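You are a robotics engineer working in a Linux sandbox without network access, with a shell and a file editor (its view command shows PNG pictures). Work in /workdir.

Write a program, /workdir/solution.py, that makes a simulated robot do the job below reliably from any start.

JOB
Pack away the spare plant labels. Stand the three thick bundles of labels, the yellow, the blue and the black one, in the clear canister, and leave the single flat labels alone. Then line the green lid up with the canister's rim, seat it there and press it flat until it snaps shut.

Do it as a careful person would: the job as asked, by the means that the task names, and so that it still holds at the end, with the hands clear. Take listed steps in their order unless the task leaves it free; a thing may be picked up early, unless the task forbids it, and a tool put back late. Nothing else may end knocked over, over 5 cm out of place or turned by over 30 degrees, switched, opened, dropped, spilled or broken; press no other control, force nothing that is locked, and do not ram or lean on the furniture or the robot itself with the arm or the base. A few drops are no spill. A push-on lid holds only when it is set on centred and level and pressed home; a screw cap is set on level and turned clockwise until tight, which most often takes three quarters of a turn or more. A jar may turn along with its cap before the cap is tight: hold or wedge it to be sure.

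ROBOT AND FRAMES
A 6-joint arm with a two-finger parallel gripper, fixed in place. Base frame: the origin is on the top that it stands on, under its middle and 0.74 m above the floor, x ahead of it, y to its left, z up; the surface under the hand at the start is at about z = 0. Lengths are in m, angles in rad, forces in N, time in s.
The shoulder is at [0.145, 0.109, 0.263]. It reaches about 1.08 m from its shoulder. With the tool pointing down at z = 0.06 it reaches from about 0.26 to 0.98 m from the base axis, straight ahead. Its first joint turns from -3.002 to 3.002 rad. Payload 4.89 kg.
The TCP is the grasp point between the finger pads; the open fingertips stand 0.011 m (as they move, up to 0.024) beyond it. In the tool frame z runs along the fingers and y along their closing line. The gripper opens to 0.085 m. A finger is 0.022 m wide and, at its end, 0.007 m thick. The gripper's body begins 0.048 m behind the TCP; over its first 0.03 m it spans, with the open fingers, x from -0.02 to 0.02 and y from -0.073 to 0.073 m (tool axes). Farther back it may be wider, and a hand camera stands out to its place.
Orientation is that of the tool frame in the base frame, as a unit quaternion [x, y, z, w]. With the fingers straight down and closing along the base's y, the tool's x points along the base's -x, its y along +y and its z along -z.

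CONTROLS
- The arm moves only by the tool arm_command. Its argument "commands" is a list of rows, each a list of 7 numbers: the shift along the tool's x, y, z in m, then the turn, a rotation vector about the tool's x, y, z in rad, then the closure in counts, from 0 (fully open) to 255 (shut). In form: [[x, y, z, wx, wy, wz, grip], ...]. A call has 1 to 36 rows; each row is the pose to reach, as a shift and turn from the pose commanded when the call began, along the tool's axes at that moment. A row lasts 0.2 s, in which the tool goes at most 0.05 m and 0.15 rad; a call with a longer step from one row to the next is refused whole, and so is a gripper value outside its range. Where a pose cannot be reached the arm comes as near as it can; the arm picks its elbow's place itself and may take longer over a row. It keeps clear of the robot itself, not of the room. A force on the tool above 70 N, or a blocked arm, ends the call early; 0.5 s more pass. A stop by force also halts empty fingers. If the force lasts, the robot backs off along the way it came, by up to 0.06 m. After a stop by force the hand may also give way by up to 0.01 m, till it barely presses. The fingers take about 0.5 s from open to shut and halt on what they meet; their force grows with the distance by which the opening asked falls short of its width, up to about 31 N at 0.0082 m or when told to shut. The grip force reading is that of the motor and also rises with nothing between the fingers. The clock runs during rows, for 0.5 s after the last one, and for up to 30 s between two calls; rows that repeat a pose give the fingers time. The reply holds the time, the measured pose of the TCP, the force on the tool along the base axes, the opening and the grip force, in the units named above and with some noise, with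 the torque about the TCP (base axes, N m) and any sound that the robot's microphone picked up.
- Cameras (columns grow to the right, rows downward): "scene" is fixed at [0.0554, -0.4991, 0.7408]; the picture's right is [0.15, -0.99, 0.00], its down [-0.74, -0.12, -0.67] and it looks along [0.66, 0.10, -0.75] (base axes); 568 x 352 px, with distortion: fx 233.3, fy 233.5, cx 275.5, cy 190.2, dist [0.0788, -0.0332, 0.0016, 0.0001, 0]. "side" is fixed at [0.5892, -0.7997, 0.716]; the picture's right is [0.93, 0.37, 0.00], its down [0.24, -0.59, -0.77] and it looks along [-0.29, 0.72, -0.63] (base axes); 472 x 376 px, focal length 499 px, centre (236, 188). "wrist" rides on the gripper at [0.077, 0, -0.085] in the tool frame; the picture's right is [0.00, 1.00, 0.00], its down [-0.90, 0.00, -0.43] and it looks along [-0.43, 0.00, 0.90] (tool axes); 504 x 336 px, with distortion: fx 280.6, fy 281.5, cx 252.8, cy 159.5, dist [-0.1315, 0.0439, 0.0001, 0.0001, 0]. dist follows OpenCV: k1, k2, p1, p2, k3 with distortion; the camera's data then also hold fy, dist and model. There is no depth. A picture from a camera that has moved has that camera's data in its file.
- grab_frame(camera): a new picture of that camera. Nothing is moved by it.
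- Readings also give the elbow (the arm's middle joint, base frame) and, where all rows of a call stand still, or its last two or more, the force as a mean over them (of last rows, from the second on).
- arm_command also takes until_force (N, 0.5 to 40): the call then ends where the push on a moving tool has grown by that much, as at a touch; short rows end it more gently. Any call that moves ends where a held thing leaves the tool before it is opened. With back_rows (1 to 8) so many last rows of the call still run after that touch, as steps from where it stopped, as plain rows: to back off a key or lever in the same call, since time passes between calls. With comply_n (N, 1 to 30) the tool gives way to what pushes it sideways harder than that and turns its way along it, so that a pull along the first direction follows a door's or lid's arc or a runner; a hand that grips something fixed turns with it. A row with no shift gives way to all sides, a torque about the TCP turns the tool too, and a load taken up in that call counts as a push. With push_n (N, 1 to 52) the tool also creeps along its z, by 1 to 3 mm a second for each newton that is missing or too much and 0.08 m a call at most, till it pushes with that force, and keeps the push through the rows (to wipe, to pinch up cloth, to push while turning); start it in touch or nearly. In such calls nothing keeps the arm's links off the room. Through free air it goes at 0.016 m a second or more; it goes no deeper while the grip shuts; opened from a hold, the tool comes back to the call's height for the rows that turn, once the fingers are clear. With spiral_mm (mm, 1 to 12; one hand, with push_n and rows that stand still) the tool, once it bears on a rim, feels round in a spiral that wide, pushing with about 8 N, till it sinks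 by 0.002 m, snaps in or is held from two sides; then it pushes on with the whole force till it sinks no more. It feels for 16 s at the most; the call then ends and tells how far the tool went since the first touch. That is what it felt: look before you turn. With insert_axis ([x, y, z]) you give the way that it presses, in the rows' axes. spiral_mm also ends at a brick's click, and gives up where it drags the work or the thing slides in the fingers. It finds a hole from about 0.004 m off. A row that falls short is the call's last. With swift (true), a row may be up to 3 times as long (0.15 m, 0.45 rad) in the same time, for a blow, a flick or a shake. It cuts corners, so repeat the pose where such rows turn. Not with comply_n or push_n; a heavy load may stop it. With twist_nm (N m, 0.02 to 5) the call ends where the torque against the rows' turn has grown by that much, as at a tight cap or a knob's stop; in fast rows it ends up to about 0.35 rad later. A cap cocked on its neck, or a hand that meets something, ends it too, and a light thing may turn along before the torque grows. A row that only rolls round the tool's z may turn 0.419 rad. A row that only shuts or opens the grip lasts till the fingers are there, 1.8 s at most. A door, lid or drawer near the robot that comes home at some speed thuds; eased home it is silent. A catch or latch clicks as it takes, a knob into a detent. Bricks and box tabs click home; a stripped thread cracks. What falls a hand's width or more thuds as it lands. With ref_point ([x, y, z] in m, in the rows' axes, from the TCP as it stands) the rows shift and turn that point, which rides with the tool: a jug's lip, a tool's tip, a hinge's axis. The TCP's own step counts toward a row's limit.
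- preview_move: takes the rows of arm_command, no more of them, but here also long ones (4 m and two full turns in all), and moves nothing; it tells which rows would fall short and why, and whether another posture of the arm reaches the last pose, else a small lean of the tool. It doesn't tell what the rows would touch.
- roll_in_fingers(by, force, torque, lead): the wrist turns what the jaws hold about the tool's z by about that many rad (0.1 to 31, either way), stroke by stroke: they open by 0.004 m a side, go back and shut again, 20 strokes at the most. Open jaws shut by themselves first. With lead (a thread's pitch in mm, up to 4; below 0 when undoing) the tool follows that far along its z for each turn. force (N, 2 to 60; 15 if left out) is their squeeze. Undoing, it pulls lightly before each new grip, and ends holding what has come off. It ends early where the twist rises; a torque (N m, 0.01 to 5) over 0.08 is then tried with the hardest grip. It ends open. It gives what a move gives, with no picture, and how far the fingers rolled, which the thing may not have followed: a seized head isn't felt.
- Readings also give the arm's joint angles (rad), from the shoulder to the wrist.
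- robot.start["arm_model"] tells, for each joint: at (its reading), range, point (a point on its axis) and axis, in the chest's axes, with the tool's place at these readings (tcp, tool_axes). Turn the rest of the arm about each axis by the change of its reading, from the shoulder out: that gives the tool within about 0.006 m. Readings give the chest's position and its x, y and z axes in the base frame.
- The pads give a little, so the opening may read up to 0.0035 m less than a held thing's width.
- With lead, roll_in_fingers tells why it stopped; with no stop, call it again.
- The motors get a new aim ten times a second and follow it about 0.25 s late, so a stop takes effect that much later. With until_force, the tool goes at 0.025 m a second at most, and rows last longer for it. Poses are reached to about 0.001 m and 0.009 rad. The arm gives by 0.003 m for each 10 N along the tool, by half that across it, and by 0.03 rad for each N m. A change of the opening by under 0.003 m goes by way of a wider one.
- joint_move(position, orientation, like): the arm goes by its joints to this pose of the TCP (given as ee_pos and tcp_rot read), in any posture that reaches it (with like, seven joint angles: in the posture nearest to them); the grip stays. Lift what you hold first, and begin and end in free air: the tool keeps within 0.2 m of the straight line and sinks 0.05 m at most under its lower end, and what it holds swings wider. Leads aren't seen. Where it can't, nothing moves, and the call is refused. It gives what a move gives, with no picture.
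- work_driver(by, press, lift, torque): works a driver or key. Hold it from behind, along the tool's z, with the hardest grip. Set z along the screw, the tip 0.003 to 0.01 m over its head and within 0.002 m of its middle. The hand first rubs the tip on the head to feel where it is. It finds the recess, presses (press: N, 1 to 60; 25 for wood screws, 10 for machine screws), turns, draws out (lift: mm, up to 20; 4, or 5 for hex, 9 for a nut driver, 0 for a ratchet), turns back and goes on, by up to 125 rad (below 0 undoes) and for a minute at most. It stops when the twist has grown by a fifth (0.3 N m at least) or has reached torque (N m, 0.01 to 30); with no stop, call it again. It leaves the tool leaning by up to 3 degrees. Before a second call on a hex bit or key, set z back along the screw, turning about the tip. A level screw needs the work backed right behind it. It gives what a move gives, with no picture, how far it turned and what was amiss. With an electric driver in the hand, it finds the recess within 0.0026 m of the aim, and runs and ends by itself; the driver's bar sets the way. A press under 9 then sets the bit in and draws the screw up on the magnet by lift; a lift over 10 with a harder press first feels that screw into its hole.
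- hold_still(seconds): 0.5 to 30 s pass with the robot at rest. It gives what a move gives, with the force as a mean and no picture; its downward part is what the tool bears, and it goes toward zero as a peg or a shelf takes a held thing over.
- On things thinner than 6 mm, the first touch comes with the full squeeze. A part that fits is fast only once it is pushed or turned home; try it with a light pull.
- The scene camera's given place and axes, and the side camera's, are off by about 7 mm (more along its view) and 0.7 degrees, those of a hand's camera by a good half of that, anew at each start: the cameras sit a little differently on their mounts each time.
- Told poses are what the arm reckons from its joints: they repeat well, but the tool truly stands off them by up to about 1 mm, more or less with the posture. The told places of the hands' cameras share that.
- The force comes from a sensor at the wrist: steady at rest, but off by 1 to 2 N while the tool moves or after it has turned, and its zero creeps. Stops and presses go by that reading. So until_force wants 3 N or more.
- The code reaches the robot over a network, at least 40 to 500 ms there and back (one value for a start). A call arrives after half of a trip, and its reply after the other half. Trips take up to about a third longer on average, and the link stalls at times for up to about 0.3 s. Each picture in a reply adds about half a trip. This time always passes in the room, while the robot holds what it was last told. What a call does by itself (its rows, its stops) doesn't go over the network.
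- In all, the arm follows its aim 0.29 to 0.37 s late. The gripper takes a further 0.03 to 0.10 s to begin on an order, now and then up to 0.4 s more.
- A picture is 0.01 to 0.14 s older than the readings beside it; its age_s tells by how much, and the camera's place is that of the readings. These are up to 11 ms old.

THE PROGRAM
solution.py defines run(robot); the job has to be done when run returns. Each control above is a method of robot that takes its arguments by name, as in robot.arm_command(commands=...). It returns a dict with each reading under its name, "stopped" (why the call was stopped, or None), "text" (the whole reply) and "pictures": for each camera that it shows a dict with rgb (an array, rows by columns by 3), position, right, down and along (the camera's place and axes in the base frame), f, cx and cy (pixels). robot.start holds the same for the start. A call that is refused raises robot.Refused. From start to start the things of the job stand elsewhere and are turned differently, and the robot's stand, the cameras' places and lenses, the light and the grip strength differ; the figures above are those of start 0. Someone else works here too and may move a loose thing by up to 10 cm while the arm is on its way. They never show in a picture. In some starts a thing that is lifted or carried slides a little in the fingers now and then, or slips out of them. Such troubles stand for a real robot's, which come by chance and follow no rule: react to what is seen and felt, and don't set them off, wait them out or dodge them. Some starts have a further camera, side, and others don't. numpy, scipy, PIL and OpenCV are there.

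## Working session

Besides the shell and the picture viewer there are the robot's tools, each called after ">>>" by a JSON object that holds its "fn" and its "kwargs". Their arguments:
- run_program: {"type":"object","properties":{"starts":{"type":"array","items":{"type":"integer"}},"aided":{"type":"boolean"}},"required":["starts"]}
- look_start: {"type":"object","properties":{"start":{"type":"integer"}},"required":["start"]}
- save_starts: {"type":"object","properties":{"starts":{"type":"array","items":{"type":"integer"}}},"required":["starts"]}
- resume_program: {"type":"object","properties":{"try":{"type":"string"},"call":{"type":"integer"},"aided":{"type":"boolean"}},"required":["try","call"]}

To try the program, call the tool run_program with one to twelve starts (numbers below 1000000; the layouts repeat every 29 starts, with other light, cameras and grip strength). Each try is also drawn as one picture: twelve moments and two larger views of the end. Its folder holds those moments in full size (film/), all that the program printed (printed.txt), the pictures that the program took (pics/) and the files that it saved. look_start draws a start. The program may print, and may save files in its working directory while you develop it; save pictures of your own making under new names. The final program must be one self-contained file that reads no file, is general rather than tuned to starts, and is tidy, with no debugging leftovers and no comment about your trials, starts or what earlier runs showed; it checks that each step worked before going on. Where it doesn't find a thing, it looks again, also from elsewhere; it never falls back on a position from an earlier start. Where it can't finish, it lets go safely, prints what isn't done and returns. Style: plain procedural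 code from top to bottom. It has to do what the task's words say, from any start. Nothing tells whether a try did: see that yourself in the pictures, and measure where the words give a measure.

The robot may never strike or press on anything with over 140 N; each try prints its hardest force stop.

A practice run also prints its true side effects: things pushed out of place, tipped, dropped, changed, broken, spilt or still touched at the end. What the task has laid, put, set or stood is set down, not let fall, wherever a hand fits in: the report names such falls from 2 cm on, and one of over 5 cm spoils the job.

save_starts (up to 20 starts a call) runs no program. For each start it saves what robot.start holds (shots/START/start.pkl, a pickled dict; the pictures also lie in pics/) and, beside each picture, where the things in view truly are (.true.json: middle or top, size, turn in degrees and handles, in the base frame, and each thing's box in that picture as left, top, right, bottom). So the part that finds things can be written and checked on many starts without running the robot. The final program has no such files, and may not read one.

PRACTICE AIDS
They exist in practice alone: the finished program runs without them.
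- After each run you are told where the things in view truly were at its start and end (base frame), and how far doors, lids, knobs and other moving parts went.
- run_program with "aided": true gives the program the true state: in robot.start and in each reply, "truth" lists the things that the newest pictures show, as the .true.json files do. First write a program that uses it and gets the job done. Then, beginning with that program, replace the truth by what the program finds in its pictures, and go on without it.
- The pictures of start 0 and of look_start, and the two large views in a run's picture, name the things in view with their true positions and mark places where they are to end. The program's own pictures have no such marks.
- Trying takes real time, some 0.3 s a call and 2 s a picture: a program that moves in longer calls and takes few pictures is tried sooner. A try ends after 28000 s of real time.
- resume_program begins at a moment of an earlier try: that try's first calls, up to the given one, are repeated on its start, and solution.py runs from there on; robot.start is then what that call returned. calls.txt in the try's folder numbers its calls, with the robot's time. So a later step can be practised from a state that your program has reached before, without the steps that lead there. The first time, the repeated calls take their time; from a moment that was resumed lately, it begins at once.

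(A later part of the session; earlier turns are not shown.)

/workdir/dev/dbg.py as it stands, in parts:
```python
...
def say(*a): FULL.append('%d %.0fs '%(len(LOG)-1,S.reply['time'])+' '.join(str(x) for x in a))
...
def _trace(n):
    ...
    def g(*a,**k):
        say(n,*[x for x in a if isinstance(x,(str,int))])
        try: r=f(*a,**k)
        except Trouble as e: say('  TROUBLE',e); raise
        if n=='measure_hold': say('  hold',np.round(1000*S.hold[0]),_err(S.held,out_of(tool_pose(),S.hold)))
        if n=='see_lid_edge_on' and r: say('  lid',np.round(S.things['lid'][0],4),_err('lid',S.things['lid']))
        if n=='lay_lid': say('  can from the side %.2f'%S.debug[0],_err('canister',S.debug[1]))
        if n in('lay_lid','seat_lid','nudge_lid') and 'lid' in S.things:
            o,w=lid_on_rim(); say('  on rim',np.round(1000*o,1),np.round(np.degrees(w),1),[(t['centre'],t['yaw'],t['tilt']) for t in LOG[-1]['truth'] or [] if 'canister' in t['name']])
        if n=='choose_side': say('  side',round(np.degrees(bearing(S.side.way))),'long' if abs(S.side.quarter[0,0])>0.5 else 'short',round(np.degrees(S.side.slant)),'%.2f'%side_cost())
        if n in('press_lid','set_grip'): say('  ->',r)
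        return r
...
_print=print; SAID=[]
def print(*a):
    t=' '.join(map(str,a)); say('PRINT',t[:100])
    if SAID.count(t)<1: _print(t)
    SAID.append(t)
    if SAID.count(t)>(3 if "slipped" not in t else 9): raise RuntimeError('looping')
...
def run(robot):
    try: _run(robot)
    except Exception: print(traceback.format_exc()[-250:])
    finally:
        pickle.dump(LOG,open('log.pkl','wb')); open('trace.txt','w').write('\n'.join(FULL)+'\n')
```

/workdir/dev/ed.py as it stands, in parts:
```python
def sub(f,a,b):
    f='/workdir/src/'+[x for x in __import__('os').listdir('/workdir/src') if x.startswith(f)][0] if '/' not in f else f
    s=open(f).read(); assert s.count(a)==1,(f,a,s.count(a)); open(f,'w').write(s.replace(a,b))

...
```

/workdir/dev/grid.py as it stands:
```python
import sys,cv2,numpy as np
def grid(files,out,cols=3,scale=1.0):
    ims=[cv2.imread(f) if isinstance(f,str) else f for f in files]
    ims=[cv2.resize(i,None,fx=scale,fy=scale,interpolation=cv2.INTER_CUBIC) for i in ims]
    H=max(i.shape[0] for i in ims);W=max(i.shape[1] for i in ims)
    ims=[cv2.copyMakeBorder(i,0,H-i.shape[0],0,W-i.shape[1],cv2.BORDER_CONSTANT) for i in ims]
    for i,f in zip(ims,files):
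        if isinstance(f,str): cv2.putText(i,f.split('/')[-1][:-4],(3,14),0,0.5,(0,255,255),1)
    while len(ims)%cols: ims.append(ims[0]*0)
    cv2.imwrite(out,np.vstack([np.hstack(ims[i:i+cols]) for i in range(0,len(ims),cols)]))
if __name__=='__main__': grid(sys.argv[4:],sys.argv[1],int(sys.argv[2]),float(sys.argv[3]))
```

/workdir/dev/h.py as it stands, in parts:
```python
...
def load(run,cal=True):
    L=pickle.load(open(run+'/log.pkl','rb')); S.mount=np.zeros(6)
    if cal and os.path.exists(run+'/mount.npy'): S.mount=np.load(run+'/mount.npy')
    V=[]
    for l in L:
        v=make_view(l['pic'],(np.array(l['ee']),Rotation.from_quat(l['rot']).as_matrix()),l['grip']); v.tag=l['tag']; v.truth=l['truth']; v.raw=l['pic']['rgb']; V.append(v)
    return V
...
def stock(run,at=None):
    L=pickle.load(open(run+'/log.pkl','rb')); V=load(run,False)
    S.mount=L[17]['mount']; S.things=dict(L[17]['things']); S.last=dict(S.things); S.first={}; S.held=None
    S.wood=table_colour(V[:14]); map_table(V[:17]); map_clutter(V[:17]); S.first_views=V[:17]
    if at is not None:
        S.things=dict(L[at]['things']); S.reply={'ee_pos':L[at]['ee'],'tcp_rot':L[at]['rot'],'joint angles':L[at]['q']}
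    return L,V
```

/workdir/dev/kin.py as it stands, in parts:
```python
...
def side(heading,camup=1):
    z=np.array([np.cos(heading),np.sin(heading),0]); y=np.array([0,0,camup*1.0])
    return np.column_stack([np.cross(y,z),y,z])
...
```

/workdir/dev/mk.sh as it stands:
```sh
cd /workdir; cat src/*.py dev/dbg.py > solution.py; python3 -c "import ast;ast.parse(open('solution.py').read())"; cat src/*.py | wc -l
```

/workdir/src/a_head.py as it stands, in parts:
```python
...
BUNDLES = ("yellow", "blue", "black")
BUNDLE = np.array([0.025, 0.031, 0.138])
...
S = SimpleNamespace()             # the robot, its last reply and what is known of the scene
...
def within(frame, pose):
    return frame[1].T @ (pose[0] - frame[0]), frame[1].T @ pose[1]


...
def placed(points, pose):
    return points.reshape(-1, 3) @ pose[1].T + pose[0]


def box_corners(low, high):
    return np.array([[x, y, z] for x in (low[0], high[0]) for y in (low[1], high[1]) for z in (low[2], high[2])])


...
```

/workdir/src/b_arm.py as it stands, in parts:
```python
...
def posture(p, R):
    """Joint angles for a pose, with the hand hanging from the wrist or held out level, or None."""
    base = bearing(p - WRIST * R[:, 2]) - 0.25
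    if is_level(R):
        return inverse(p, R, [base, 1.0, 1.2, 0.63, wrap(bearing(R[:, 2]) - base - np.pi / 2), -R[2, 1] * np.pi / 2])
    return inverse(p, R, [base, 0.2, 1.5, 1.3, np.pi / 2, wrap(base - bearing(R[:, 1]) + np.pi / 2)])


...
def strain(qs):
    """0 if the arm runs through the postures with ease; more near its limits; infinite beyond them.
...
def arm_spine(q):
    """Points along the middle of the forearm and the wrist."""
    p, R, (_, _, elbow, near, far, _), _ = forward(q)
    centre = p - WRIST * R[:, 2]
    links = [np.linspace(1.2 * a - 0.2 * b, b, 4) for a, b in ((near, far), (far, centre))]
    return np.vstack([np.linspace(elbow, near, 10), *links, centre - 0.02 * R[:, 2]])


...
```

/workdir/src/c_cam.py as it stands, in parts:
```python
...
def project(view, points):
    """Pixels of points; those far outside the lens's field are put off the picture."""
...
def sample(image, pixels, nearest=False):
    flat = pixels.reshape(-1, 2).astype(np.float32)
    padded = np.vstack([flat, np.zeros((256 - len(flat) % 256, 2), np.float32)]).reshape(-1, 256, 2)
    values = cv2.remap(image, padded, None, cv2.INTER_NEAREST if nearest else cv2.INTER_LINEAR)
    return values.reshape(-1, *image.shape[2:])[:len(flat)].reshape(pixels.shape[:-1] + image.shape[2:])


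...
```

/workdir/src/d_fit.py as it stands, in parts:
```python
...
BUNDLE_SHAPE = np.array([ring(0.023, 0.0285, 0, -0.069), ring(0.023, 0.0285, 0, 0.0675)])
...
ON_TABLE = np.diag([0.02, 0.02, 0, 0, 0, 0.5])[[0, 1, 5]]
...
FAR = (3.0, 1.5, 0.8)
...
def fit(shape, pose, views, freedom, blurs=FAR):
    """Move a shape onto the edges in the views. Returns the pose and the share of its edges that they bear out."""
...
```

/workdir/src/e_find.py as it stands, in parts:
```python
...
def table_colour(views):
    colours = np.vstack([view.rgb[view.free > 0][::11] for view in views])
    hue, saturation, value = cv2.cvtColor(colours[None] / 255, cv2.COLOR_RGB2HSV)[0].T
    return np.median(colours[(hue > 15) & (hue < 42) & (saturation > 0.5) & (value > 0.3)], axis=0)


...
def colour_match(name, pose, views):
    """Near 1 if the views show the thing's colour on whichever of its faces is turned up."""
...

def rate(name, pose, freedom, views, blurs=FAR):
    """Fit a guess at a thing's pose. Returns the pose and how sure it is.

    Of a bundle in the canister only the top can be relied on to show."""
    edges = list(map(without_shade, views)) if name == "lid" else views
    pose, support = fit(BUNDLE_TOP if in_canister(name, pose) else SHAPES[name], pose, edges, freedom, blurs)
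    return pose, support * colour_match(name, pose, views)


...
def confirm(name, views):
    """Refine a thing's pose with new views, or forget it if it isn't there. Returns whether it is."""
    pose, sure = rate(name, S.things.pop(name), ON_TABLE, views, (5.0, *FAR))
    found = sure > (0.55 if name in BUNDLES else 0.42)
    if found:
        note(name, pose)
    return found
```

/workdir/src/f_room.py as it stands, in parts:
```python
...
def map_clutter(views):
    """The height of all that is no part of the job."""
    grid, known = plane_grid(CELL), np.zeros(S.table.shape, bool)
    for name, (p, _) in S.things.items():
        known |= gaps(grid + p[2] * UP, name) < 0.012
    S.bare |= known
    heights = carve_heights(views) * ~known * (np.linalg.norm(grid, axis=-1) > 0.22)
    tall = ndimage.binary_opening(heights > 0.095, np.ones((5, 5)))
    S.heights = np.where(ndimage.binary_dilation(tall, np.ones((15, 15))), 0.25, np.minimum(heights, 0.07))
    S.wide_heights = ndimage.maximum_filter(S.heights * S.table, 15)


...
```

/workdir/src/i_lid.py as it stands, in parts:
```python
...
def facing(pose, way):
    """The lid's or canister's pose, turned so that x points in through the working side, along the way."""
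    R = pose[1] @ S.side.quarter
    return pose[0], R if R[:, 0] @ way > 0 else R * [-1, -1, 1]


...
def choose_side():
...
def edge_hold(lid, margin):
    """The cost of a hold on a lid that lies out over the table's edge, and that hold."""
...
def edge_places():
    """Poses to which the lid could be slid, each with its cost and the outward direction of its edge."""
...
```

>>> {"fn": "run_program", "kwargs": {"starts": [9,14,3,6], "aided": true}}

```text
start 9: the program ran to its end; ended at 1117 s after 626 calls; force stops 0; side effects: none; picture: runs/042_start9/film.png
truly, at the start (base frame, m): bundle of plant labels middle [0.48, -0.387, 0.069], turned 40.0 degrees; label canister middle [0.244, -0.499, 0.092], turned 24.0 degrees; bundle of plant labels middle [0.269, -0.372, 0.069], turned -138.0 degrees; bundle of plant labels middle [0.465, -0.015, 0.069], turned -146.0 degrees; garden marker middle [0.487, -0.567, 0.009], turned 131.0 degrees; marker cap middle [0.528, -0.532, 0.01], turned 131.0 degrees; plant label middle [0.392, -0.272, 0.001], turned 133.0 degrees; wooden dibber middle [0.56, -0.373, 0.007], turned -141.0 degrees; plant label middle [0.413, -0.246, 0.001], turned 140.0 degrees
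truly, at the end (base frame, m): bundle of plant labels middle [0.255, -0.526, 0.073], turned -66.0 degrees; label canister middle [0.243, -0.498, 0.092], turned 25.0 degrees; bundle of plant labels middle [0.231, -0.476, 0.073], turned -64.0 degrees; bundle of plant labels middle [0.244, -0.502, 0.073], turned 114.0 degrees; canister lid middle [0.446, 0.198, 0.014], turned -145.0 degrees
truly, parts that move: seed packet flap turns from 0 (shut) to 180 (open) degrees: 0 at the start, 0 to 0 on the way, 0 at the end
e 1413, in run
    try: _run(robot)
         ~~~~^^^^^^^
  File "solution.py", line 1357, in run
    persist(close)
    ~~~~~~~^^^^^^^
  File "solution.py", line 1347, in persist
    raise Trouble("too many tries")
<run_path>.Trouble: too many tries

start 14: the program ran to its end; ended at 1050 s after 632 calls; force stops 0; side effects: none; picture: runs/042_start14/film.png
truly, at the start (base frame, m): bundle of plant labels middle [0.683, -0.294, 0.069], turned 90.0 degrees; label canister middle [0.369, -0.547, 0.092], turned -126.0 degrees; bundle of plant labels middle [0.197, -0.501, 0.069], turned 167.0 degrees; bundle of plant labels middle [0.291, -0.236, 0.069], turned 175.0 degrees; canister lid middle [0.523, -0.113, 0.014], turned 135.0 degrees; plant label middle [0.383, -0.264, 0.001], turned 138.0 degrees
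truly, at the end (base frame, m): bundle of plant labels middle [0.393, -0.565, 0.073], turned 145.0 degrees; label canister middle [0.369, -0.548, 0.092], turned -126.0 degrees; bundle of plant labels middle [0.345, -0.533, 0.073], turned 145.0 degrees; bundle of plant labels middle [0.369, -0.549, 0.073], turned 145.0 degrees; canister lid middle [0.424, 0.077, 0.014], turned -162.0 degrees; plant label middle [0.383, -0.264, 0.001], turned 138.0 degrees; plant label middle [0.363, -0.291, 0.001], turned 133.0 degrees
truly, parts that move: plant mister trigger turns from 0 (shut) to 20 (open) degrees: -0 at the start, -0 to -0 on the way, -0 at the end
e 1413, in run
    try: _run(robot)
         ~~~~^^^^^^^
  File "solution.py", line 1357, in run
    persist(close)
    ~~~~~~~^^^^^^^
  File "solution.py", line 1347, in persist
    raise Trouble("too many tries")
<run_path>.Trouble: too many tries

start 3: the program ran to its end; ended at 983 s after 616 calls; force stops 0; side effects: none; picture: runs/042_start3/film.png
truly, at the start (base frame, m): bundle of plant labels middle [0.644, -0.342, 0.069], turned -36.0 degrees; label canister middle [0.408, -0.472, 0.092], turned -46.0 degrees; bundle of plant labels middle [0.274, -0.338, 0.069], turned 59.0 degrees; bundle of plant labels middle [0.537, -0.24, 0.069], turned 16.0 degrees; canister lid middle [0.594, -0.042, 0.014], turned 135.0 degrees
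truly, at the end (base frame, m): bundle of plant labels middle [0.431, -0.45, 0.073], turned -135.0 degrees; label canister middle [0.408, -0.472, 0.092], turned -46.0 degrees; bundle of plant labels middle [0.388, -0.491, 0.073], turned 44.0 degrees; bundle of plant labels middle [0.407, -0.471, 0.073], turned 44.0 degrees; canister lid middle [0.439, 0.203, 0.014], turned 154.0 degrees
truly, parts that move: plant mister trigger turns from 0 (shut) to 20 (open) degrees: -0 at the start, -0 to -0 on the way, -0 at the end
e 1413, in run
    try: _run(robot)
         ~~~~^^^^^^^
  File "solution.py", line 1357, in run
    persist(close)
    ~~~~~~~^^^^^^^
  File "solution.py", line 1347, in persist
    raise Trouble("too many tries")
<run_path>.Trouble: too many tries

start 6: the program ran to its end; ended at 304 s after 154 calls; force stops 0; side effects: none; picture: runs/042_start6/film.png
truly, at the start (base frame, m): bundle of plant labels middle [0.664, 0.02, 0.069], turned 60.0 degrees; label canister middle [0.643, -0.403, 0.092], turned 96.0 degrees; bundle of plant labels middle [0.505, -0.194, 0.069], turned 22.0 degrees; bundle of plant labels middle [0.297, -0.255, 0.013], turned 170.0 degrees
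truly, at the end (base frame, m): bundle of plant labels middle [0.671, -0.401, 0.073], turned 6.0 degrees; label canister middle [0.643, -0.403, 0.092], turned 96.0 degrees; bundle of plant labels middle [0.505, -0.194, 0.069], turned 22.0 degrees; bundle of plant labels middle [0.297, -0.255, 0.013], turned 170.0 degrees; seed packet middle [0.371, -0.388, 0.001], turned -4.0 degrees; plant label middle [0.47, -0.115, 0.001], turned 178.0 degrees; plant label middle [0.466, -0.082, 0.001], turned -175.0 degrees; plant label middle [0.462, -0.049, 0.001], turned 178.0 degrees; plant label middle [0.458, -0.016, 0.001], turned -177.0 degrees; soil block middle [0.518, -0.556, 0.026], turned 176.0 degrees; soil block middle [0.578, -0.56, 0.026], turned 175.0 degrees; soil block middle [0.514, -0.604, 0.026], turned 176.0 degrees; garden marker middle [0.745, -0.257, 0.009], turned 176.0 degrees; wooden dibber middle [0.66, -0.067, 0.007], turned -96.0 degrees; marker cap middle [0.749, -0.203, 0.01], turned 176.0 degrees; soil block middle [0.631, -0.564, 0.026], turned 176.0 degrees
truly, parts that move: soil blocker plunger slides from 0 (shut) to 53 (open) mm: -0 at the start, -0 to -0 on the way, -0 at the end; plant mister trigger turns from 0 (shut) to 20 (open) degrees: -0 at the start, -0 to -0 on the way, -0 at the end
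the blue bundle is not where it was; trying again
^^^^^^^^^^^^^^^
  File "solution.py", line 1410, in print
    if SAID.count(t)>(3 if "slipped" not in t else 9): raise RuntimeError('looping')
                                                       ^^^^^^^^^^^^^^^^^^^^^^^^^^^^^
RuntimeError: looping
```

```bash
cd /workdir; ls runs | tail -5; for s in 9 14 3; do echo == $s; grep -v "confirm\|search" runs/042_start$s/trace.txt | head -60 | cut -c1-150; done
```

```text
041_start9
042_start14
042_start3
042_start6
042_start9
== 9
-1 0s take_stock
16 80s pick_bundle yellow
18 120s put_in_canister
20 148s pick_bundle blue
22 171s put_in_canister
24 200s pick_bundle black
26 218s put_in_canister
28 244s choose_side
28 244s   side 25 long 30 2.45
28 244s fetch_lid
28 244s slide_lid
30 281s choose_side
30 281s   side 25 long 30 2.45
30 281s fetch_lid
30 281s slide_lid
32 306s choose_side
32 306s   side 25 long 30 2.45
32 306s fetch_lid
32 306s slide_lid
34 327s choose_side
34 327s   side 25 long 30 2.45
34 327s fetch_lid
34 327s slide_lid
36 349s choose_side
36 349s   side 25 long 30 2.45
36 349s fetch_lid
36 349s slide_lid
38 371s choose_side
38 371s   side 25 long 30 2.45
38 371s fetch_lid
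38 371s slide_lid
40 392s choose_side
40 392s   side 25 long 30 2.45
40 392s fetch_lid
40 392s slide_lid
42 413s choose_side
42 413s   side 25 long 30 2.45
42 413s fetch_lid
42 413s slide_lid
44 435s choose_side
44 435s   side 25 long 30 2.45
44 435s fetch_lid
44 435s slide_lid
46 456s choose_side
46 456s   side 25 long 30 2.45
46 456s fetch_lid
46 456s slide_lid
48 477s choose_side
48 477s   side 25 long 30 2.45
48 477s fetch_lid
48 477s slide_lid
50 498s choose_side
50 498s   side 25 long 30 2.45
50 498s fetch_lid
50 498s slide_lid
52 518s choose_side
52 518s   side 25 long 30 2.45
52 518s fetch_lid
52 518s slide_lid
54 541s choose_side
== 14
-1 0s take_stock
16 81s pick_bundle yellow
18 114s stand_on_table
21 144s pick_bundle yellow
23 162s put_in_canister
25 187s pick_bundle blue
27 202s put_in_canister
29 228s pick_bundle black
31 242s put_in_canister
33 266s choose_side
33 266s   side -124 long 30 1.07
33 266s fetch_lid
33 266s slide_lid
35 295s choose_side
35 295s   side -124 long 30 1.07
35 295s fetch_lid
35 295s slide_lid
37 316s choose_side
37 316s   side -124 long 30 1.07
37 316s fetch_lid
37 316s slide_lid
39 335s choose_side
39 335s   side -124 long 30 1.07
39 335s fetch_lid
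39 335s slide_lid
41 355s choose_side
41 355s   side -124 long 30 1.07
41 355s fetch_lid
41 355s slide_lid
43 374s choose_side
43 374s   side -124 long 30 1.07
43 374s fetch_lid
43 374s slide_lid
45 394s choose_side
45 394s   side -124 long 30 1.07
45 394s fetch_lid
45 394s slide_lid
47 414s choose_side
47 414s   side -124 long 30 1.07
47 414s fetch_lid
47 414s slide_lid
49 433s choose_side
49 433s   side -124 long 30 1.07
49 433s fetch_lid
49 433s slide_lid
51 453s choose_side
51 453s   side -124 long 30 1.07
51 453s fetch_lid
51 453s slide_lid
53 472s choose_side
53 472s   side -124 long 30 1.07
53 472s fetch_lid
53 472s slide_lid
55 492s choose_side
55 492s   side -124 long 30 1.07
55 492s fetch_lid
55 492s slide_lid
57 511s choose_side
57 511s   side -124 long 30 1.07
57 511s fetch_lid
== 3
-1 0s take_stock
16 77s pick_bundle yellow
18 112s put_in_canister
20 138s pick_bundle blue
22 155s put_in_canister
24 179s pick_bundle black
26 196s put_in_canister
28 220s choose_side
28 220s   side 45 short 0 0.00
28 220s fetch_lid
28 220s slide_lid
30 249s choose_side
30 249s   side 45 short 0 0.00
30 249s fetch_lid
30 249s slide_lid
32 270s choose_side
32 270s   side 45 short 0 0.00
32 270s fetch_lid
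32 270s slide_lid
34 289s choose_side
34 289s   side 45 short 0 0.00
34 289s fetch_lid
34 289s slide_lid
36 308s choose_side
36 308s   side 45 short 0 0.00
36 308s fetch_lid
36 308s slide_lid
38 327s choose_side
38 327s   side 45 short 0 0.00
38 327s fetch_lid
38 327s slide_lid
40 347s choose_side
40 347s   side 45 short 0 0.00
40 347s fetch_lid
40 347s slide_lid
42 365s choose_side
42 365s   side 45 short 0 0.00
42 365s fetch_lid
42 365s slide_lid
44 384s choose_side
44 384s   side 45 short 0 0.00
44 384s fetch_lid
44 384s slide_lid
46 403s choose_side
46 403s   side 45 short 0 0.00
46 403s fetch_lid
46 403s slide_lid
48 422s choose_side
48 422s   side 45 short 0 0.00
48 422s fetch_lid
48 422s slide_lid
50 440s choose_side
50 440s   side 45 short 0 0.00
50 440s fetch_lid
50 440s slide_lid
52 459s choose_side
52 459s   side 45 short 0 0.00
52 459s fetch_lid
52 459s slide_lid
54 478s choose_side
```

```bash
cd /workdir; cat runs/042_start6/trace.txt | cut -c1-150
```

```text
-1 0s take_stock
13 63s   search canister 14 True 0.58/0.20 [ 0.644 -0.403  0.092] e[1 0 0] y-1.0 t0/0
13 63s   search lid 14 True 0.60/0.12 [0.449 0.191 0.014] 
16 100s   search canister 17 True 0.59/0.17 [ 0.644 -0.403  0.092] e[1 0 0] y-1.1 t0/0
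16 100s   search lid 17 True 0.58/0.11 [0.45  0.19  0.014] e[ 0  0 -1] y0.3 t0/0
16 100s   search yellow 17 True 0.82/0.30 [0.664 0.021 0.069] e[0 1 0] y-0.5 t0/0
16 100s   search blue 17 True 0.84/0.47 [ 0.297 -0.254  0.012] e[ 0  1 -1] y-55.6 t88/90
16 100s   search black 17 True 0.84/0.53 [ 0.505 -0.193  0.069] e[0 1 0] y1.3 t0/0
16 100s pick_bundle yellow
17 128s   confirm yellow 0.80 e[-1  2  0] y1.3 t0/0 
18 133s   confirm yellow 0.78 e[0 2 0] y0.4 t0/0 
18 138s put_in_canister
19 146s   confirm canister 0.60 e[1 0 0] y0.4 t0/0 
20 167s   confirm canister 0.56 e[0 0 0] y-0.2 t0/0 
20 167s   confirm yellow 0.83 e[1 1 0] y-0.0 t0/0 
20 167s pick_bundle blue
21 178s   confirm blue 0.51 e[ 0  2 -1] y-55.7 t88/90 LOST
21 178s   TROUBLE the blue bundle is not where it was
21 178s PRINT the blue bundle is not where it was; trying again
24 203s   search blue 3 True 0.83/0.34 [ 0.297 -0.254  0.012] e[ 0  1 -1] y-72.4 t89/90
24 203s   confirm black 0.83 e[0 1 0] y-0.7 t0/0 
24 203s pick_bundle blue
25 216s   confirm blue 0.62 e[ 0  1 -1] y-72.2 t89/90 
26 220s   confirm blue 0.45 e[ 0  1 -1] y-72.2 t89/90 LOST
26 220s   TROUBLE the blue bundle is not where it was
26 220s PRINT the blue bundle is not where it was; trying again
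29 247s   search blue 3 True 0.83/0.34 [ 0.297 -0.254  0.012] e[ 0  1 -1] y-73.0 t89/90
29 247s   confirm black 0.83 e[0 1 0] y-1.1 t0/0 
29 247s pick_bundle blue
30 259s   confirm blue 0.59 e[ 0  2 -1] y-72.9 t89/90 
31 264s   confirm blue 0.53 e[ 0  2 -1] y-72.9 t89/90 LOST
31 264s   TROUBLE the blue bundle is not where it was
31 264s PRINT the blue bundle is not where it was; trying again
34 290s   search blue 3 True 0.81/0.32 [ 0.297 -0.254  0.012] e[ 0  1 -1] y-72.6 t89/90
34 290s   confirm black 0.83 e[0 1 0] y-1.1 t0/0 
34 290s pick_bundle blue
35 303s   confirm blue 0.50 e[ 0  1 -1] y-72.7 t89/90 LOST
35 303s   TROUBLE the blue bundle is not where it was
35 303s PRINT the blue bundle is not where it was; trying again
35 303s PRINT ^^^^^^^^^^^^^^^
  File "solution.py", line 1410, in print
    if SAID.count(t)>(3 if "slipped" not i
```

```bash
cd /workdir; cat dev/ov.py dev/h.py dev/show.py dev/ed.py; python3 dev/ov.py 042_start6 "[(21,'blue','now'),(25,'blue','now'),(26,'blue','now'),(31,'blue','now')]" 2 1.5
```

```text
# usage: ov.py run "[(idx,name,'next'|'now'|'true'),...]" cols scale
exec(open('/workdir/dev/h.py').read())
run=sys.argv[1]; L=pickle.load(open(run+'/log.pkl','rb')); V=load(run,False); ims=[]
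for i,name,which in eval(sys.argv[2]):
    S.mount=L[i]['mount']
    if which=='true':
        nm='bundle' if name in BUNDLES else 'label can' if name=='canister' else 'canister lid'
        items=[(SHAPES[name],tpose(t)) for t in L[i]['truth'] if nm in t['name']]
    elif which=='hold': items=[(SHAPES[name],out_of(V[i].tool,L[min(i+1,len(L)-1)]['hold']))]
    else:
        th=L[min(i+(which=='next'),len(L)-1)]['things']; items=[(SHAPES[name],th[name])] if name in th else []
    im=draw(V[i],items); cv2.putText(im,'%d %s %s'%(i,name,which),(3,24),0,0.8,(0,255,255),2); ims.append(im)
montage(ims,'out/a.png',int(sys.argv[3]),float(sys.argv[4]))
import pickle,glob,sys,time,os
sys.path.insert(0,'/workdir/dev')
for f in sorted(glob.glob('/workdir/src/*.py')): exec(compile(open(f).read(),f,'exec'))
from grid import grid as montage
RUNS=sorted(glob.glob('/workdir/runs/018_*')+glob.glob('/workdir/runs/025_*'),key=lambda r:int(r.split('start')[1]))
def load(run,cal=True):
    L=pickle.load(open(run+'/log.pkl','rb')); S.mount=np.zeros(6)
    if cal and os.path.exists(run+'/mount.npy'): S.mount=np.load(run+'/mount.npy')
    V=[]
    for l in L:
        v=make_view(l['pic'],(np.array(l['ee']),Rotation.from_quat(l['rot']).as_matrix()),l['grip']); v.tag=l['tag']; v.truth=l['truth']; v.raw=l['pic']['rgb']; V.append(v)
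    return V
def truths(V,name):
    out=[]
    for v in V:
        for t in v.truth or []:
            if name in t['name'] and all(np.linalg.norm(np.array(t['centre'])-o['centre'])>0.01 for o in out): out.append(t)
    return out
def bgr(v): return np.ascontiguousarray(v.raw[...,::-1])
np.set_printoptions(suppress=True,linewidth=200)
def tpose(t): return np.array(t['centre'],float),turn(UP*np.radians(t['yaw']))
def yaw_of(pose): return np.degrees(bearing(pose[1][:,0]))
def err(pose,t,per=180): return np.r_[(pose[0]-t['centre'])*1000,(yaw_of(pose)-t["yaw"]+per/2)%per-per/2]
def draw(v,items,k=2):
    im=cv2.resize(bgr(v),None,fx=k,fy=k,interpolation=cv2.INTER_CUBIC)
    for shape,pose in items:
        for p in project(v,edge_points(v,shape,pose,5)[0]):
            cv2.circle(im,(int((p[0]+.5)*k),int((p[1]+.5)*k)),0,(255,0,255),1)
    return im
load_arm_model(pickle.load(open('/workdir/shots/1/start.pkl','rb')))
def stock(run,at=None):
    L=pickle.load(open(run+'/log.pkl','rb')); V=load(run,False)
    S.mount=L[17]['mount']; S.things=dict(L[17]['things']); S.last=dict(S.things); S.first={}; S.held=None
    S.wood=table_colour(V[:14]); map_table(V[:17]); map_clutter(V[:17]); S.first_views=V[:17]
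    if at is not None:
        S.things=dict(L[at]['things']); S.reply={'ee_pos':L[at]['ee'],'tcp_rot':L[at]['rot'],'joint angles':L[at]['q']}
    return L,V
import sys,pickle,cv2
sys.path.insert(0,'dev'); from grid import grid
L=pickle.load(open(sys.argv[1]+'/log.pkl','rb'))
idx=eval(sys.argv[2]); ims=[]
for i in idx:
    im=L[i]['pic']['rgb'][...,::-1].copy(); cv2.putText(im,'%d %s'%(i,L[i]['tag']),(3,14),0,0.5,(0,255,255),1); ims.append(im)
grid(ims,'out/a.png',int(sys.argv[3]) if len(sys.argv)>3 else 3,float(sys.argv[4]) if len(sys.argv)>4 else 1)
def sub(f,a,b):
    f='/workdir/src/'+[x for x in __import__('os').listdir('/workdir/src') if x.startswith(f)][0] if '/' not in f else f
    s=open(f).read(); assert s.count(a)==1,(f,a,s.count(a)); open(f,'w').write(s.replace(a,b))

def cut(f,a,b,new):
    f='/workdir/src/'+[x for x in __import__('os').listdir('/workdir/src') if x.startswith(f)][0]
    s=open(f).read(); i=s.index(a); j=s.index(b,i) if b else len(s); open(f,'w').write(s[:i]+new+s[j:])Traceback (most recent call last):
  File "/workdir/dev/ov.py", line 3, in <module>
    run=sys.argv[1]; L=pickle.load(open(run+'/log.pkl','rb')); V=load(run,False); ims=[]
                                   ~~~~^^^^^^^^^^^^^^^^^^^^^
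FileNotFoundError: [Errno 2] No such file or directory: '042_start6/log.pkl'
```

View /workdir/out/a.png

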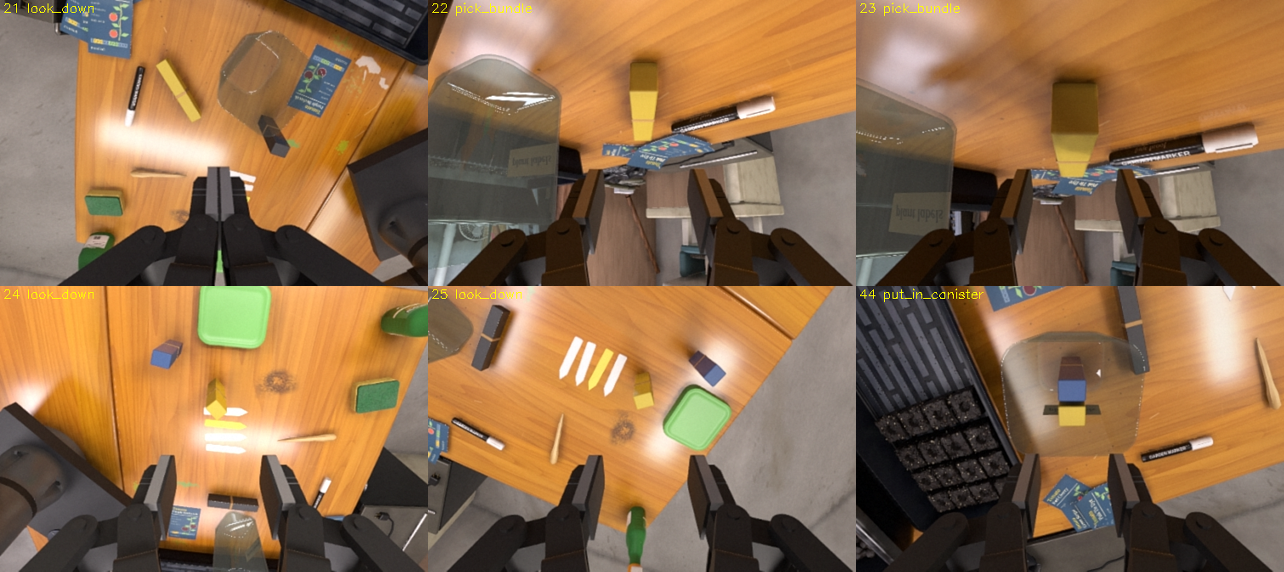

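```bash
cd /workdir; python3 dev/ov.py runs/042_start6 "[(21,'blue','now'),(25,'blue','now'),(26,'blue','now'),(31,'blue','now')]" 2 0.6
```

```text
(no output)
```

View /workdir/out/a.png

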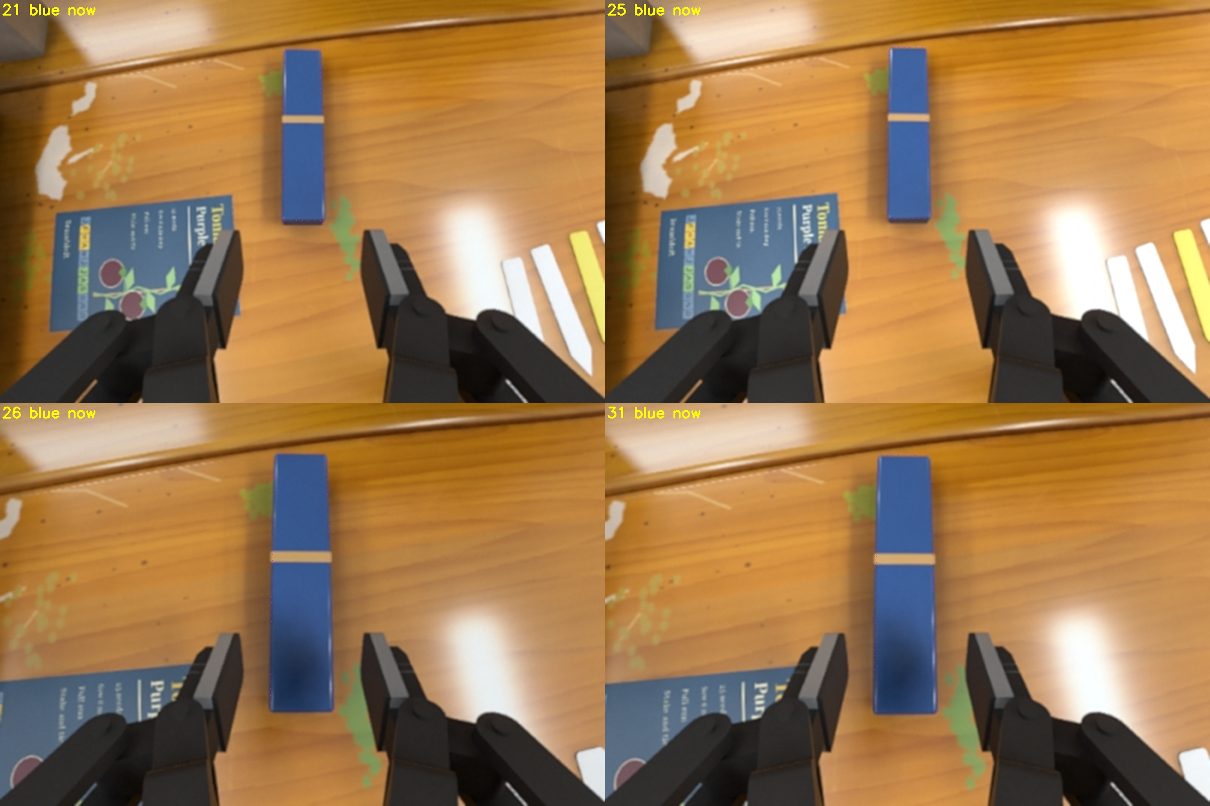

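```bash
cd /workdir; cat > dev/t18.py <<'E'
exec(open('/workdir/dev/h.py').read())
import glob
for run in sorted(glob.glob('runs/04[12]_*')+glob.glob('runs/039_*')):
    L=pickle.load(open(run+'/log.pkl','rb')); V=load(run,False); S.wood=table_colour(V[:14]); S.last={}
    for i,l in enumerate(L):
        if l['tag']!='pick_bundle': continue
        S.mount=l['mount']
        for name in BUNDLES:
            if name in l['things']:
                pose=l['things'][name]; loc=within(V[i].tool,pose)[0]
                if np.hypot(*loc[:2])>0.07: continue
                p,s=fit(BUNDLE_SHAPE,pose,[V[i]],ON_TABLE,(5.0,*FAR))
                k = np.argmax(np.abs(pose[1][2])); pts=box_corners(-0.25*BUNDLE,0.25*BUNDLE); pts[:,k]=np.sign(pose[1][2,k])*(BUNDLE[k]/2-0.001)
                c=sample(V[i].rgb,project(V[i],placed(pts,p))).mean(0)
                print(run[5:],i,name,'stand' if k==2 else 'lie','sup %.2f col %.2f'%(s,colour_match(name,p,[V[i]])),np.round(c/S.wood,2))
E
python3 dev/t18.py | awk '{print}' | sort -k3,3 -k8,8n | awk '$8<0.95 || $6<0.7' | head -40
```

```text
042_start6 26 blue lie sup 0.68 col 0.66 [0.26 0.56 1.88]
042_start6 35 blue lie sup 0.71 col 0.71 [0.28 0.63 2.11]
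042_start6 21 blue lie sup 0.68 col 0.75 [0.29 0.66 2.22]
042_start6 31 blue lie sup 0.67 col 0.79 [0.28 0.61 2.01]
042_start6 30 blue lie sup 0.68 col 0.86 [0.32 0.71 2.37]
042_start6 25 blue lie sup 0.71 col 0.87 [0.32 0.72 2.4 ]
039_start14 48 yellow lie sup 0.39 col 0.69 [1.25 1.73 2.51]
039_start14 52 yellow lie sup 0.74 col 0.70 [1.22 1.66 2.38]
039_start14 44 yellow lie sup 0.32 col 0.71 [1.24 1.71 2.46]
039_start9 30 yellow stand sup 0.28 col 0.76 [0.93 0.97 1.26]
039_start14 39 yellow lie sup 0.76 col 0.77 [1.13 1.53 2.12]
039_start14 40 yellow lie sup 0.48 col 1.00 [1.01 1.32 1.44]
039_start9 38 yellow stand sup 0.48 col 1.00 [1.06 1.38 1.28]
039_start9 48 yellow lie sup 0.67 col 1.00 [0.97 1.24 1.11]
039_start9 51 yellow lie sup 0.69 col 1.00 [1.01 1.3  1.18]
```

```bash
cd /workdir; python3 - <<'E'
exec(open('dev/ed.py').read())
sub('e_','def rate(name, pose, freedom, views, blurs=FAR):','def rate(name, pose, freedom, views, blurs=FAR, lenience=1.0):')
sub('e_','return pose, support * colour_match(name, pose, views)','return pose, support * min(1.0, lenience * colour_match(name, pose, views))')
sub('e_','ON_TABLE, views, (5.0, *FAR))','ON_TABLE, views, (5.0, *FAR), 1.5 if name in BUNDLES else 1.0)')
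sub('f_','ndimage.maximum_filter(S.heights * S.table, 15)','ndimage.maximum_filter(np.where(S.table, S.heights, -0.5), 15)')
E
cat dev/t15.py; cat > dev/t19.py <<'E'
exec(open('/workdir/dev/h.py').read())
for run in sys.argv[1:]:
    L0=pickle.load(open(run+'/log.pkl','rb'))
    at=[i for i,l in enumerate(L0) if l['tag']=='slide_lid'][2]
    L,V=stock(run,at); choose_side()
    p,R=S.things['lid']; way=(R@S.side.quarter)[:,0]
    print(run,np.round(p,3),[edge_hold(facing((p,R),s*way),0.006)[0] for s in (1,-1)])
    for s in (1,-1):
        c,h=edge_hold(facing((p,R),s*way),0.006)
        if h: print(np.round(posture(*h),2),strain([posture(*h)]), np.round(arm_spine(posture(*h))[-6:],3))
    print(min(edge_places(),key=first))
E
python3 dev/t19.py runs/042_start{9,14,3}
```

```text
exec(open('/workdir/dev/h.py').read())
import json
S.heights=np.zeros((338,475)); S.table=np.zeros((338,475),np.uint8)
for s in range(29):
    T=[t for f in glob.glob('shots/%d/**/*.true.json'%s,recursive=True) for t in (lambda d:d if isinstance(d,list) else d.get('things',d))(json.load(open(f)))]
    c=[t for t in T if 'label can' in t['name']]
    S.things={'canister':tpose(c[0])}; t=time.time()
    try: choose_side()
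    except Trouble as e: print(s,e); continue
    print(s,'%.2f'%side_cost(),'long' if abs(S.side.quarter[0,0])>0.5 else 'short',round(np.degrees(S.side.slant)),np.round(posture(*pinch(rim_frame(),0))[[0,2,4]],2),end=' | ' if s%2==0 else '\n')
print(time.time()-t)
runs/042_start9 [0.502 0.134 0.014] [np.float64(2.1944100066418883), inf]
[ 0.35  1.38  0.82  0.63  2.19 -1.57] 0.0 [[0.704 0.377 0.114]
 [0.704 0.377 0.134]
 [0.704 0.377 0.094]
 [0.704 0.377 0.054]
 [0.704 0.377 0.014]
 [0.715 0.394 0.014]]
(np.float64(1.1614203971551615), (array([0.44832918, 0.1937297 , 0.0135    ]), array([[-0.81915204,  0.57357644,  0.        ],
       [-0.57357644, -0.81915204,  0.        ],
       [ 0.        ,  0.        ,  1.        ]])), array([ 0.70710678,  0.70710678, -0.        ]))
runs/042_start14 [0.425 0.064 0.014] [np.float64(0.0), inf]
[ 0.17  1.22  1.2   0.85  2.09 -1.57] 0.0 [[0.687 0.241 0.114]
 [0.687 0.241 0.134]
 [0.687 0.241 0.094]
 [0.687 0.241 0.054]
 [0.687 0.241 0.014]
 [0.703 0.253 0.014]]
(np.float64(0.0717538251907755), (array([0.42974657, 0.06877768, 0.0135    ]), array([[-0.98279338,  0.18470837,  0.        ],
       [-0.18470837, -0.98279338,  0.        ],
       [ 0.        ,  0.        ,  1.        ]])), array([ 0.71148502,  0.70270126, -0.        ]))
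runs/042_start3 [0.497 0.143 0.014] [np.float64(0.7027325509858933), inf]
[ 0.44  1.3   1.    0.73  2.23 -1.57] 0.0 [[0.637 0.42  0.114]
 [0.637 0.42  0.134]
 [0.637 0.42  0.094]
 [0.637 0.42  0.054]
 [0.637 0.42  0.014]
 [0.646 0.438 0.014]]
(np.float64(0.6546335751123872), (array([0.4418223 , 0.20023658, 0.0135    ]), array([[-0.42261826,  0.90630779,  0.        ],
       [-0.90630779, -0.42261826,  0.        ],
       [ 0.        ,  0.        ,  1.        ]])), array([ 0.70710678,  0.70710678, -0.        ]))
```

```bash
cd /workdir; python3 - <<'E'
exec(open('dev/ed.py').read())
sub('/workdir/dev/dbg.py',"""        say(n,*[x for x in a if isinstance(x,(str,int))])
""","""        say(n,*[x for x in a if isinstance(x,(str,int))])
        CALLS.append((n,*[x for x in a if isinstance(x,str)]))
        if CALLS.count(CALLS[-1])>(7 if n in('pick_bundle','put_in_canister','stand_on_table','see_lid_edge_on') else 5 if n in('choose_side','fetch_lid') else 3): raise RuntimeError('looping '+n)
""")
sub('/workdir/dev/dbg.py',"FULL=[]\n","FULL=[]; CALLS=[]\n")
sub('/workdir/dev/dbg.py',"except Exception: print(traceback.format_exc()[-250:])","except Exception: _print(traceback.format_exc()[-120:]); say(traceback.format_exc())")
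E
sh dev/mk.sh
```

```text
1357
```

>>> {"fn": "run_program", "kwargs": {"starts": [9,14,3,6], "aided": true}}

```text
start 9: the program ran to its end; ended at 633 s after 355 calls; force stops 0; side effects: none; picture: runs/043_start9/film.png
truly, at the start (base frame, m): bundle of plant labels middle [0.48, -0.387, 0.069], turned 40.0 degrees; label canister middle [0.244, -0.499, 0.092], turned 24.0 degrees; bundle of plant labels middle [0.269, -0.372, 0.069], turned -138.0 degrees; bundle of plant labels middle [0.465, -0.015, 0.069], turned -146.0 degrees; garden marker middle [0.487, -0.567, 0.009], turned 131.0 degrees; marker cap middle [0.528, -0.532, 0.01], turned 131.0 degrees; plant label middle [0.392, -0.272, 0.001], turned 133.0 degrees; wooden dibber middle [0.56, -0.373, 0.007], turned -141.0 degrees; plant label middle [0.413, -0.246, 0.001], turned 140.0 degrees
truly, at the end (base frame, m): bundle of plant labels middle [0.257, -0.531, 0.073], turned 113.0 degrees; label canister middle [0.246, -0.501, 0.092], turned 23.0 degrees; bundle of plant labels middle [0.234, -0.475, 0.073], turned -66.0 degrees; bundle of plant labels middle [0.246, -0.503, 0.073], turned 113.0 degrees; canister lid middle [0.246, -0.501, 0.179], turned -157.0 degrees; soil block middle [0.115, -0.618, 0.026], turned 131.0 degrees; soil block middle [0.154, -0.663, 0.026], turned 130.0 degrees; seed packet middle [0.129, -0.395, 0.001], turned -49.0 degrees; soil block middle [0.189, -0.703, 0.026], turned 132.0 degrees; soil block middle [0.078, -0.649, 0.026], turned 131.0 degrees; soil block middle [0.117, -0.694, 0.026], turned 132.0 degrees; soil block middle [0.225, -0.744, 0.026], turned 131.0 degrees; soil block middle [0.153, -0.735, 0.026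], turned 131.0 degrees; garden marker middle [0.487, -0.567, 0.009], turned 131.0 degrees; soil block middle [0.04, -0.679, 0.026], turned 131.0 degrees; soil block middle [0.08, -0.725, 0.026], turned 130.0 degrees
truly, parts that move: soil blocker plunger slides from 0 (shut) to 53 (open) mm: -0 at the start, -0 to -0 on the way, -0 at the end
the yellow bundle slipped out; trying again
the yellow bundle is not where it was; trying again

start 14: the program ran to its end; ended at 419 s after 238 calls; force stops 0; side effects: none; picture: runs/043_start14/film.png
truly, at the start (base frame, m): bundle of plant labels middle [0.683, -0.294, 0.069], turned 90.0 degrees; label canister middle [0.369, -0.547, 0.092], turned -126.0 degrees; bundle of plant labels middle [0.197, -0.501, 0.069], turned 167.0 degrees; bundle of plant labels middle [0.291, -0.236, 0.069], turned 175.0 degrees; canister lid middle [0.523, -0.113, 0.014], turned 135.0 degrees; plant label middle [0.383, -0.264, 0.001], turned 138.0 degrees
truly, at the end (base frame, m): bundle of plant labels middle [0.388, -0.569, 0.073], turned 147.0 degrees; label canister middle [0.363, -0.553, 0.092], turned -123.0 degrees; bundle of plant labels middle [0.338, -0.539, 0.073], turned 147.0 degrees; bundle of plant labels middle [0.363, -0.553, 0.073], turned 147.0 degrees; canister lid middle [0.363, -0.553, 0.18], turned -124.0 degrees; garden marker middle [0.416, -0.638, 0.009], turned 131.0 degrees; marker cap middle [0.457, -0.603, 0.01], turned 131.0 degrees; wooden dibber middle [0.49, -0.443, 0.007], turned -141.0 degrees; plant label middle [0.322, -0.343, 0.001], turned 133.0 degrees; seed packet middle [0.37, -0.786, 0.02], turned 140.0 degrees; plant label middle [0.342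, -0.317, 0.001], turned 140.0 degrees
truly, parts that move: plant mister trigger turns from 0 (shut) to 20 (open) degrees: -0 at the start, -0 to -0 on the way, -0 at the end
the arm fell short of a pose; trying again
                                                       ^^^^^^^^^^^^^^^^^^^^^^^^^^^^^^^^
RuntimeError: looping press_lid

start 3: the program ran to its end; ended at 319 s after 185 calls; force stops 0; side effects: none; picture: runs/043_start3/film.png
truly, at the start (base frame, m): bundle of plant labels middle [0.644, -0.342, 0.069], turned -36.0 degrees; label canister middle [0.408, -0.472, 0.092], turned -46.0 degrees; bundle of plant labels middle [0.274, -0.338, 0.069], turned 59.0 degrees; bundle of plant labels middle [0.537, -0.24, 0.069], turned 16.0 degrees; canister lid middle [0.594, -0.042, 0.014], turned 135.0 degrees
truly, at the end (base frame, m): bundle of plant labels middle [0.43, -0.448, 0.073], turned -135.0 degrees; label canister middle [0.409, -0.47, 0.092], turned -45.0 degrees; bundle of plant labels middle [0.39, -0.49, 0.073], turned 46.0 degrees; bundle of plant labels middle [0.41, -0.468, 0.073], turned 45.0 degrees; canister lid middle [0.409, -0.47, 0.179], turned -45.0 degrees; garden marker middle [0.487, -0.567, 0.009], turned 131.0 degrees; marker cap middle [0.528, -0.532, 0.01], turned 131.0 degrees; wooden dibber middle [0.56, -0.373, 0.007], turned -141.0 degrees; plant label middle [0.392, -0.272, 0.001], turned 133.0 degrees; plant label middle [0.413, -0.246, 0.001], turned 140.0 degrees; seed packet middle [0.441, -0.715, 0.02], turned 140.0 degrees; plant label middle [0.433, -0.22, 0.001], turned 133.0 degrees; plant label middle [0.454, -0.194, 0.001], turned 138.0 degrees; seed packet middle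 [0.424, -0.764, 0.005], turned 141.0 degrees; seed packet middle [0.382, -0.758, 0.003], turned 79.0 degrees; seed packet middle [0.129, -0.395, 0.001], turned -49.0 degrees
truly, parts that move: plant mister trigger turns from 0 (shut) to 20 (open) degrees: -0 at the start, -0 to -0 on the way, -0 at the end

start 6: the program ran to its end; ended at 469 s after 214 calls; force stops 0; side effects: none; picture: runs/043_start6/film.png
truly, at the start (base frame, m): bundle of plant labels middle [0.664, 0.02, 0.069], turned 60.0 degrees; label canister middle [0.643, -0.403, 0.092], turned 96.0 degrees; bundle of plant labels middle [0.505, -0.194, 0.069], turned 22.0 degrees; bundle of plant labels middle [0.297, -0.255, 0.013], turned 170.0 degrees
truly, at the end (base frame, m): bundle of plant labels middle [0.673, -0.406, 0.073], turned 7.0 degrees; label canister middle [0.644, -0.408, 0.092], turned 97.0 degrees; bundle of plant labels middle [0.615, -0.412, 0.073], turned 7.0 degrees; bundle of plant labels middle [0.642, -0.406, 0.073], turned -173.0 degrees; canister lid middle [0.644, -0.408, 0.179], turned -84.0 degrees; soil block middle [0.631, -0.564, 0.026], turned 176.0 degrees; soil block middle [0.578, -0.56, 0.026], turned 175.0 degrees; soil block middle [0.685, -0.568, 0.026], turned 176.0 degrees; soil block middle [0.518, -0.556, 0.026], turned 176.0 degrees; garden marker middle [0.745, -0.257, 0.009], turned 176.0 degrees; seed packet middle [0.817, -0.394, 0.02], turned -175.0 degrees; soil block middle [0.627, -0.612, 0.026], turned 176.0 degrees; soil block middle [0.573, -0.608, 0.026], turned 177.0 degrees; soil block middle [0.68, -0.616, 0.026], turned 177.0 degrees; seed packet middle [0.806, -0.466, 0.003], turned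 124.0 degrees; seed packet middle [0.84, -0.44, 0.005], turned -174.0 degrees
truly, parts that move: soil blocker plunger slides from 0 (shut) to 53 (open) mm: -0 at the start, -0 to -0 on the way, -0 at the end; plant mister trigger turns from 0 (shut) to 20 (open) degrees: -0 at the start, -0 to -0 on the way, -0 at the end
```

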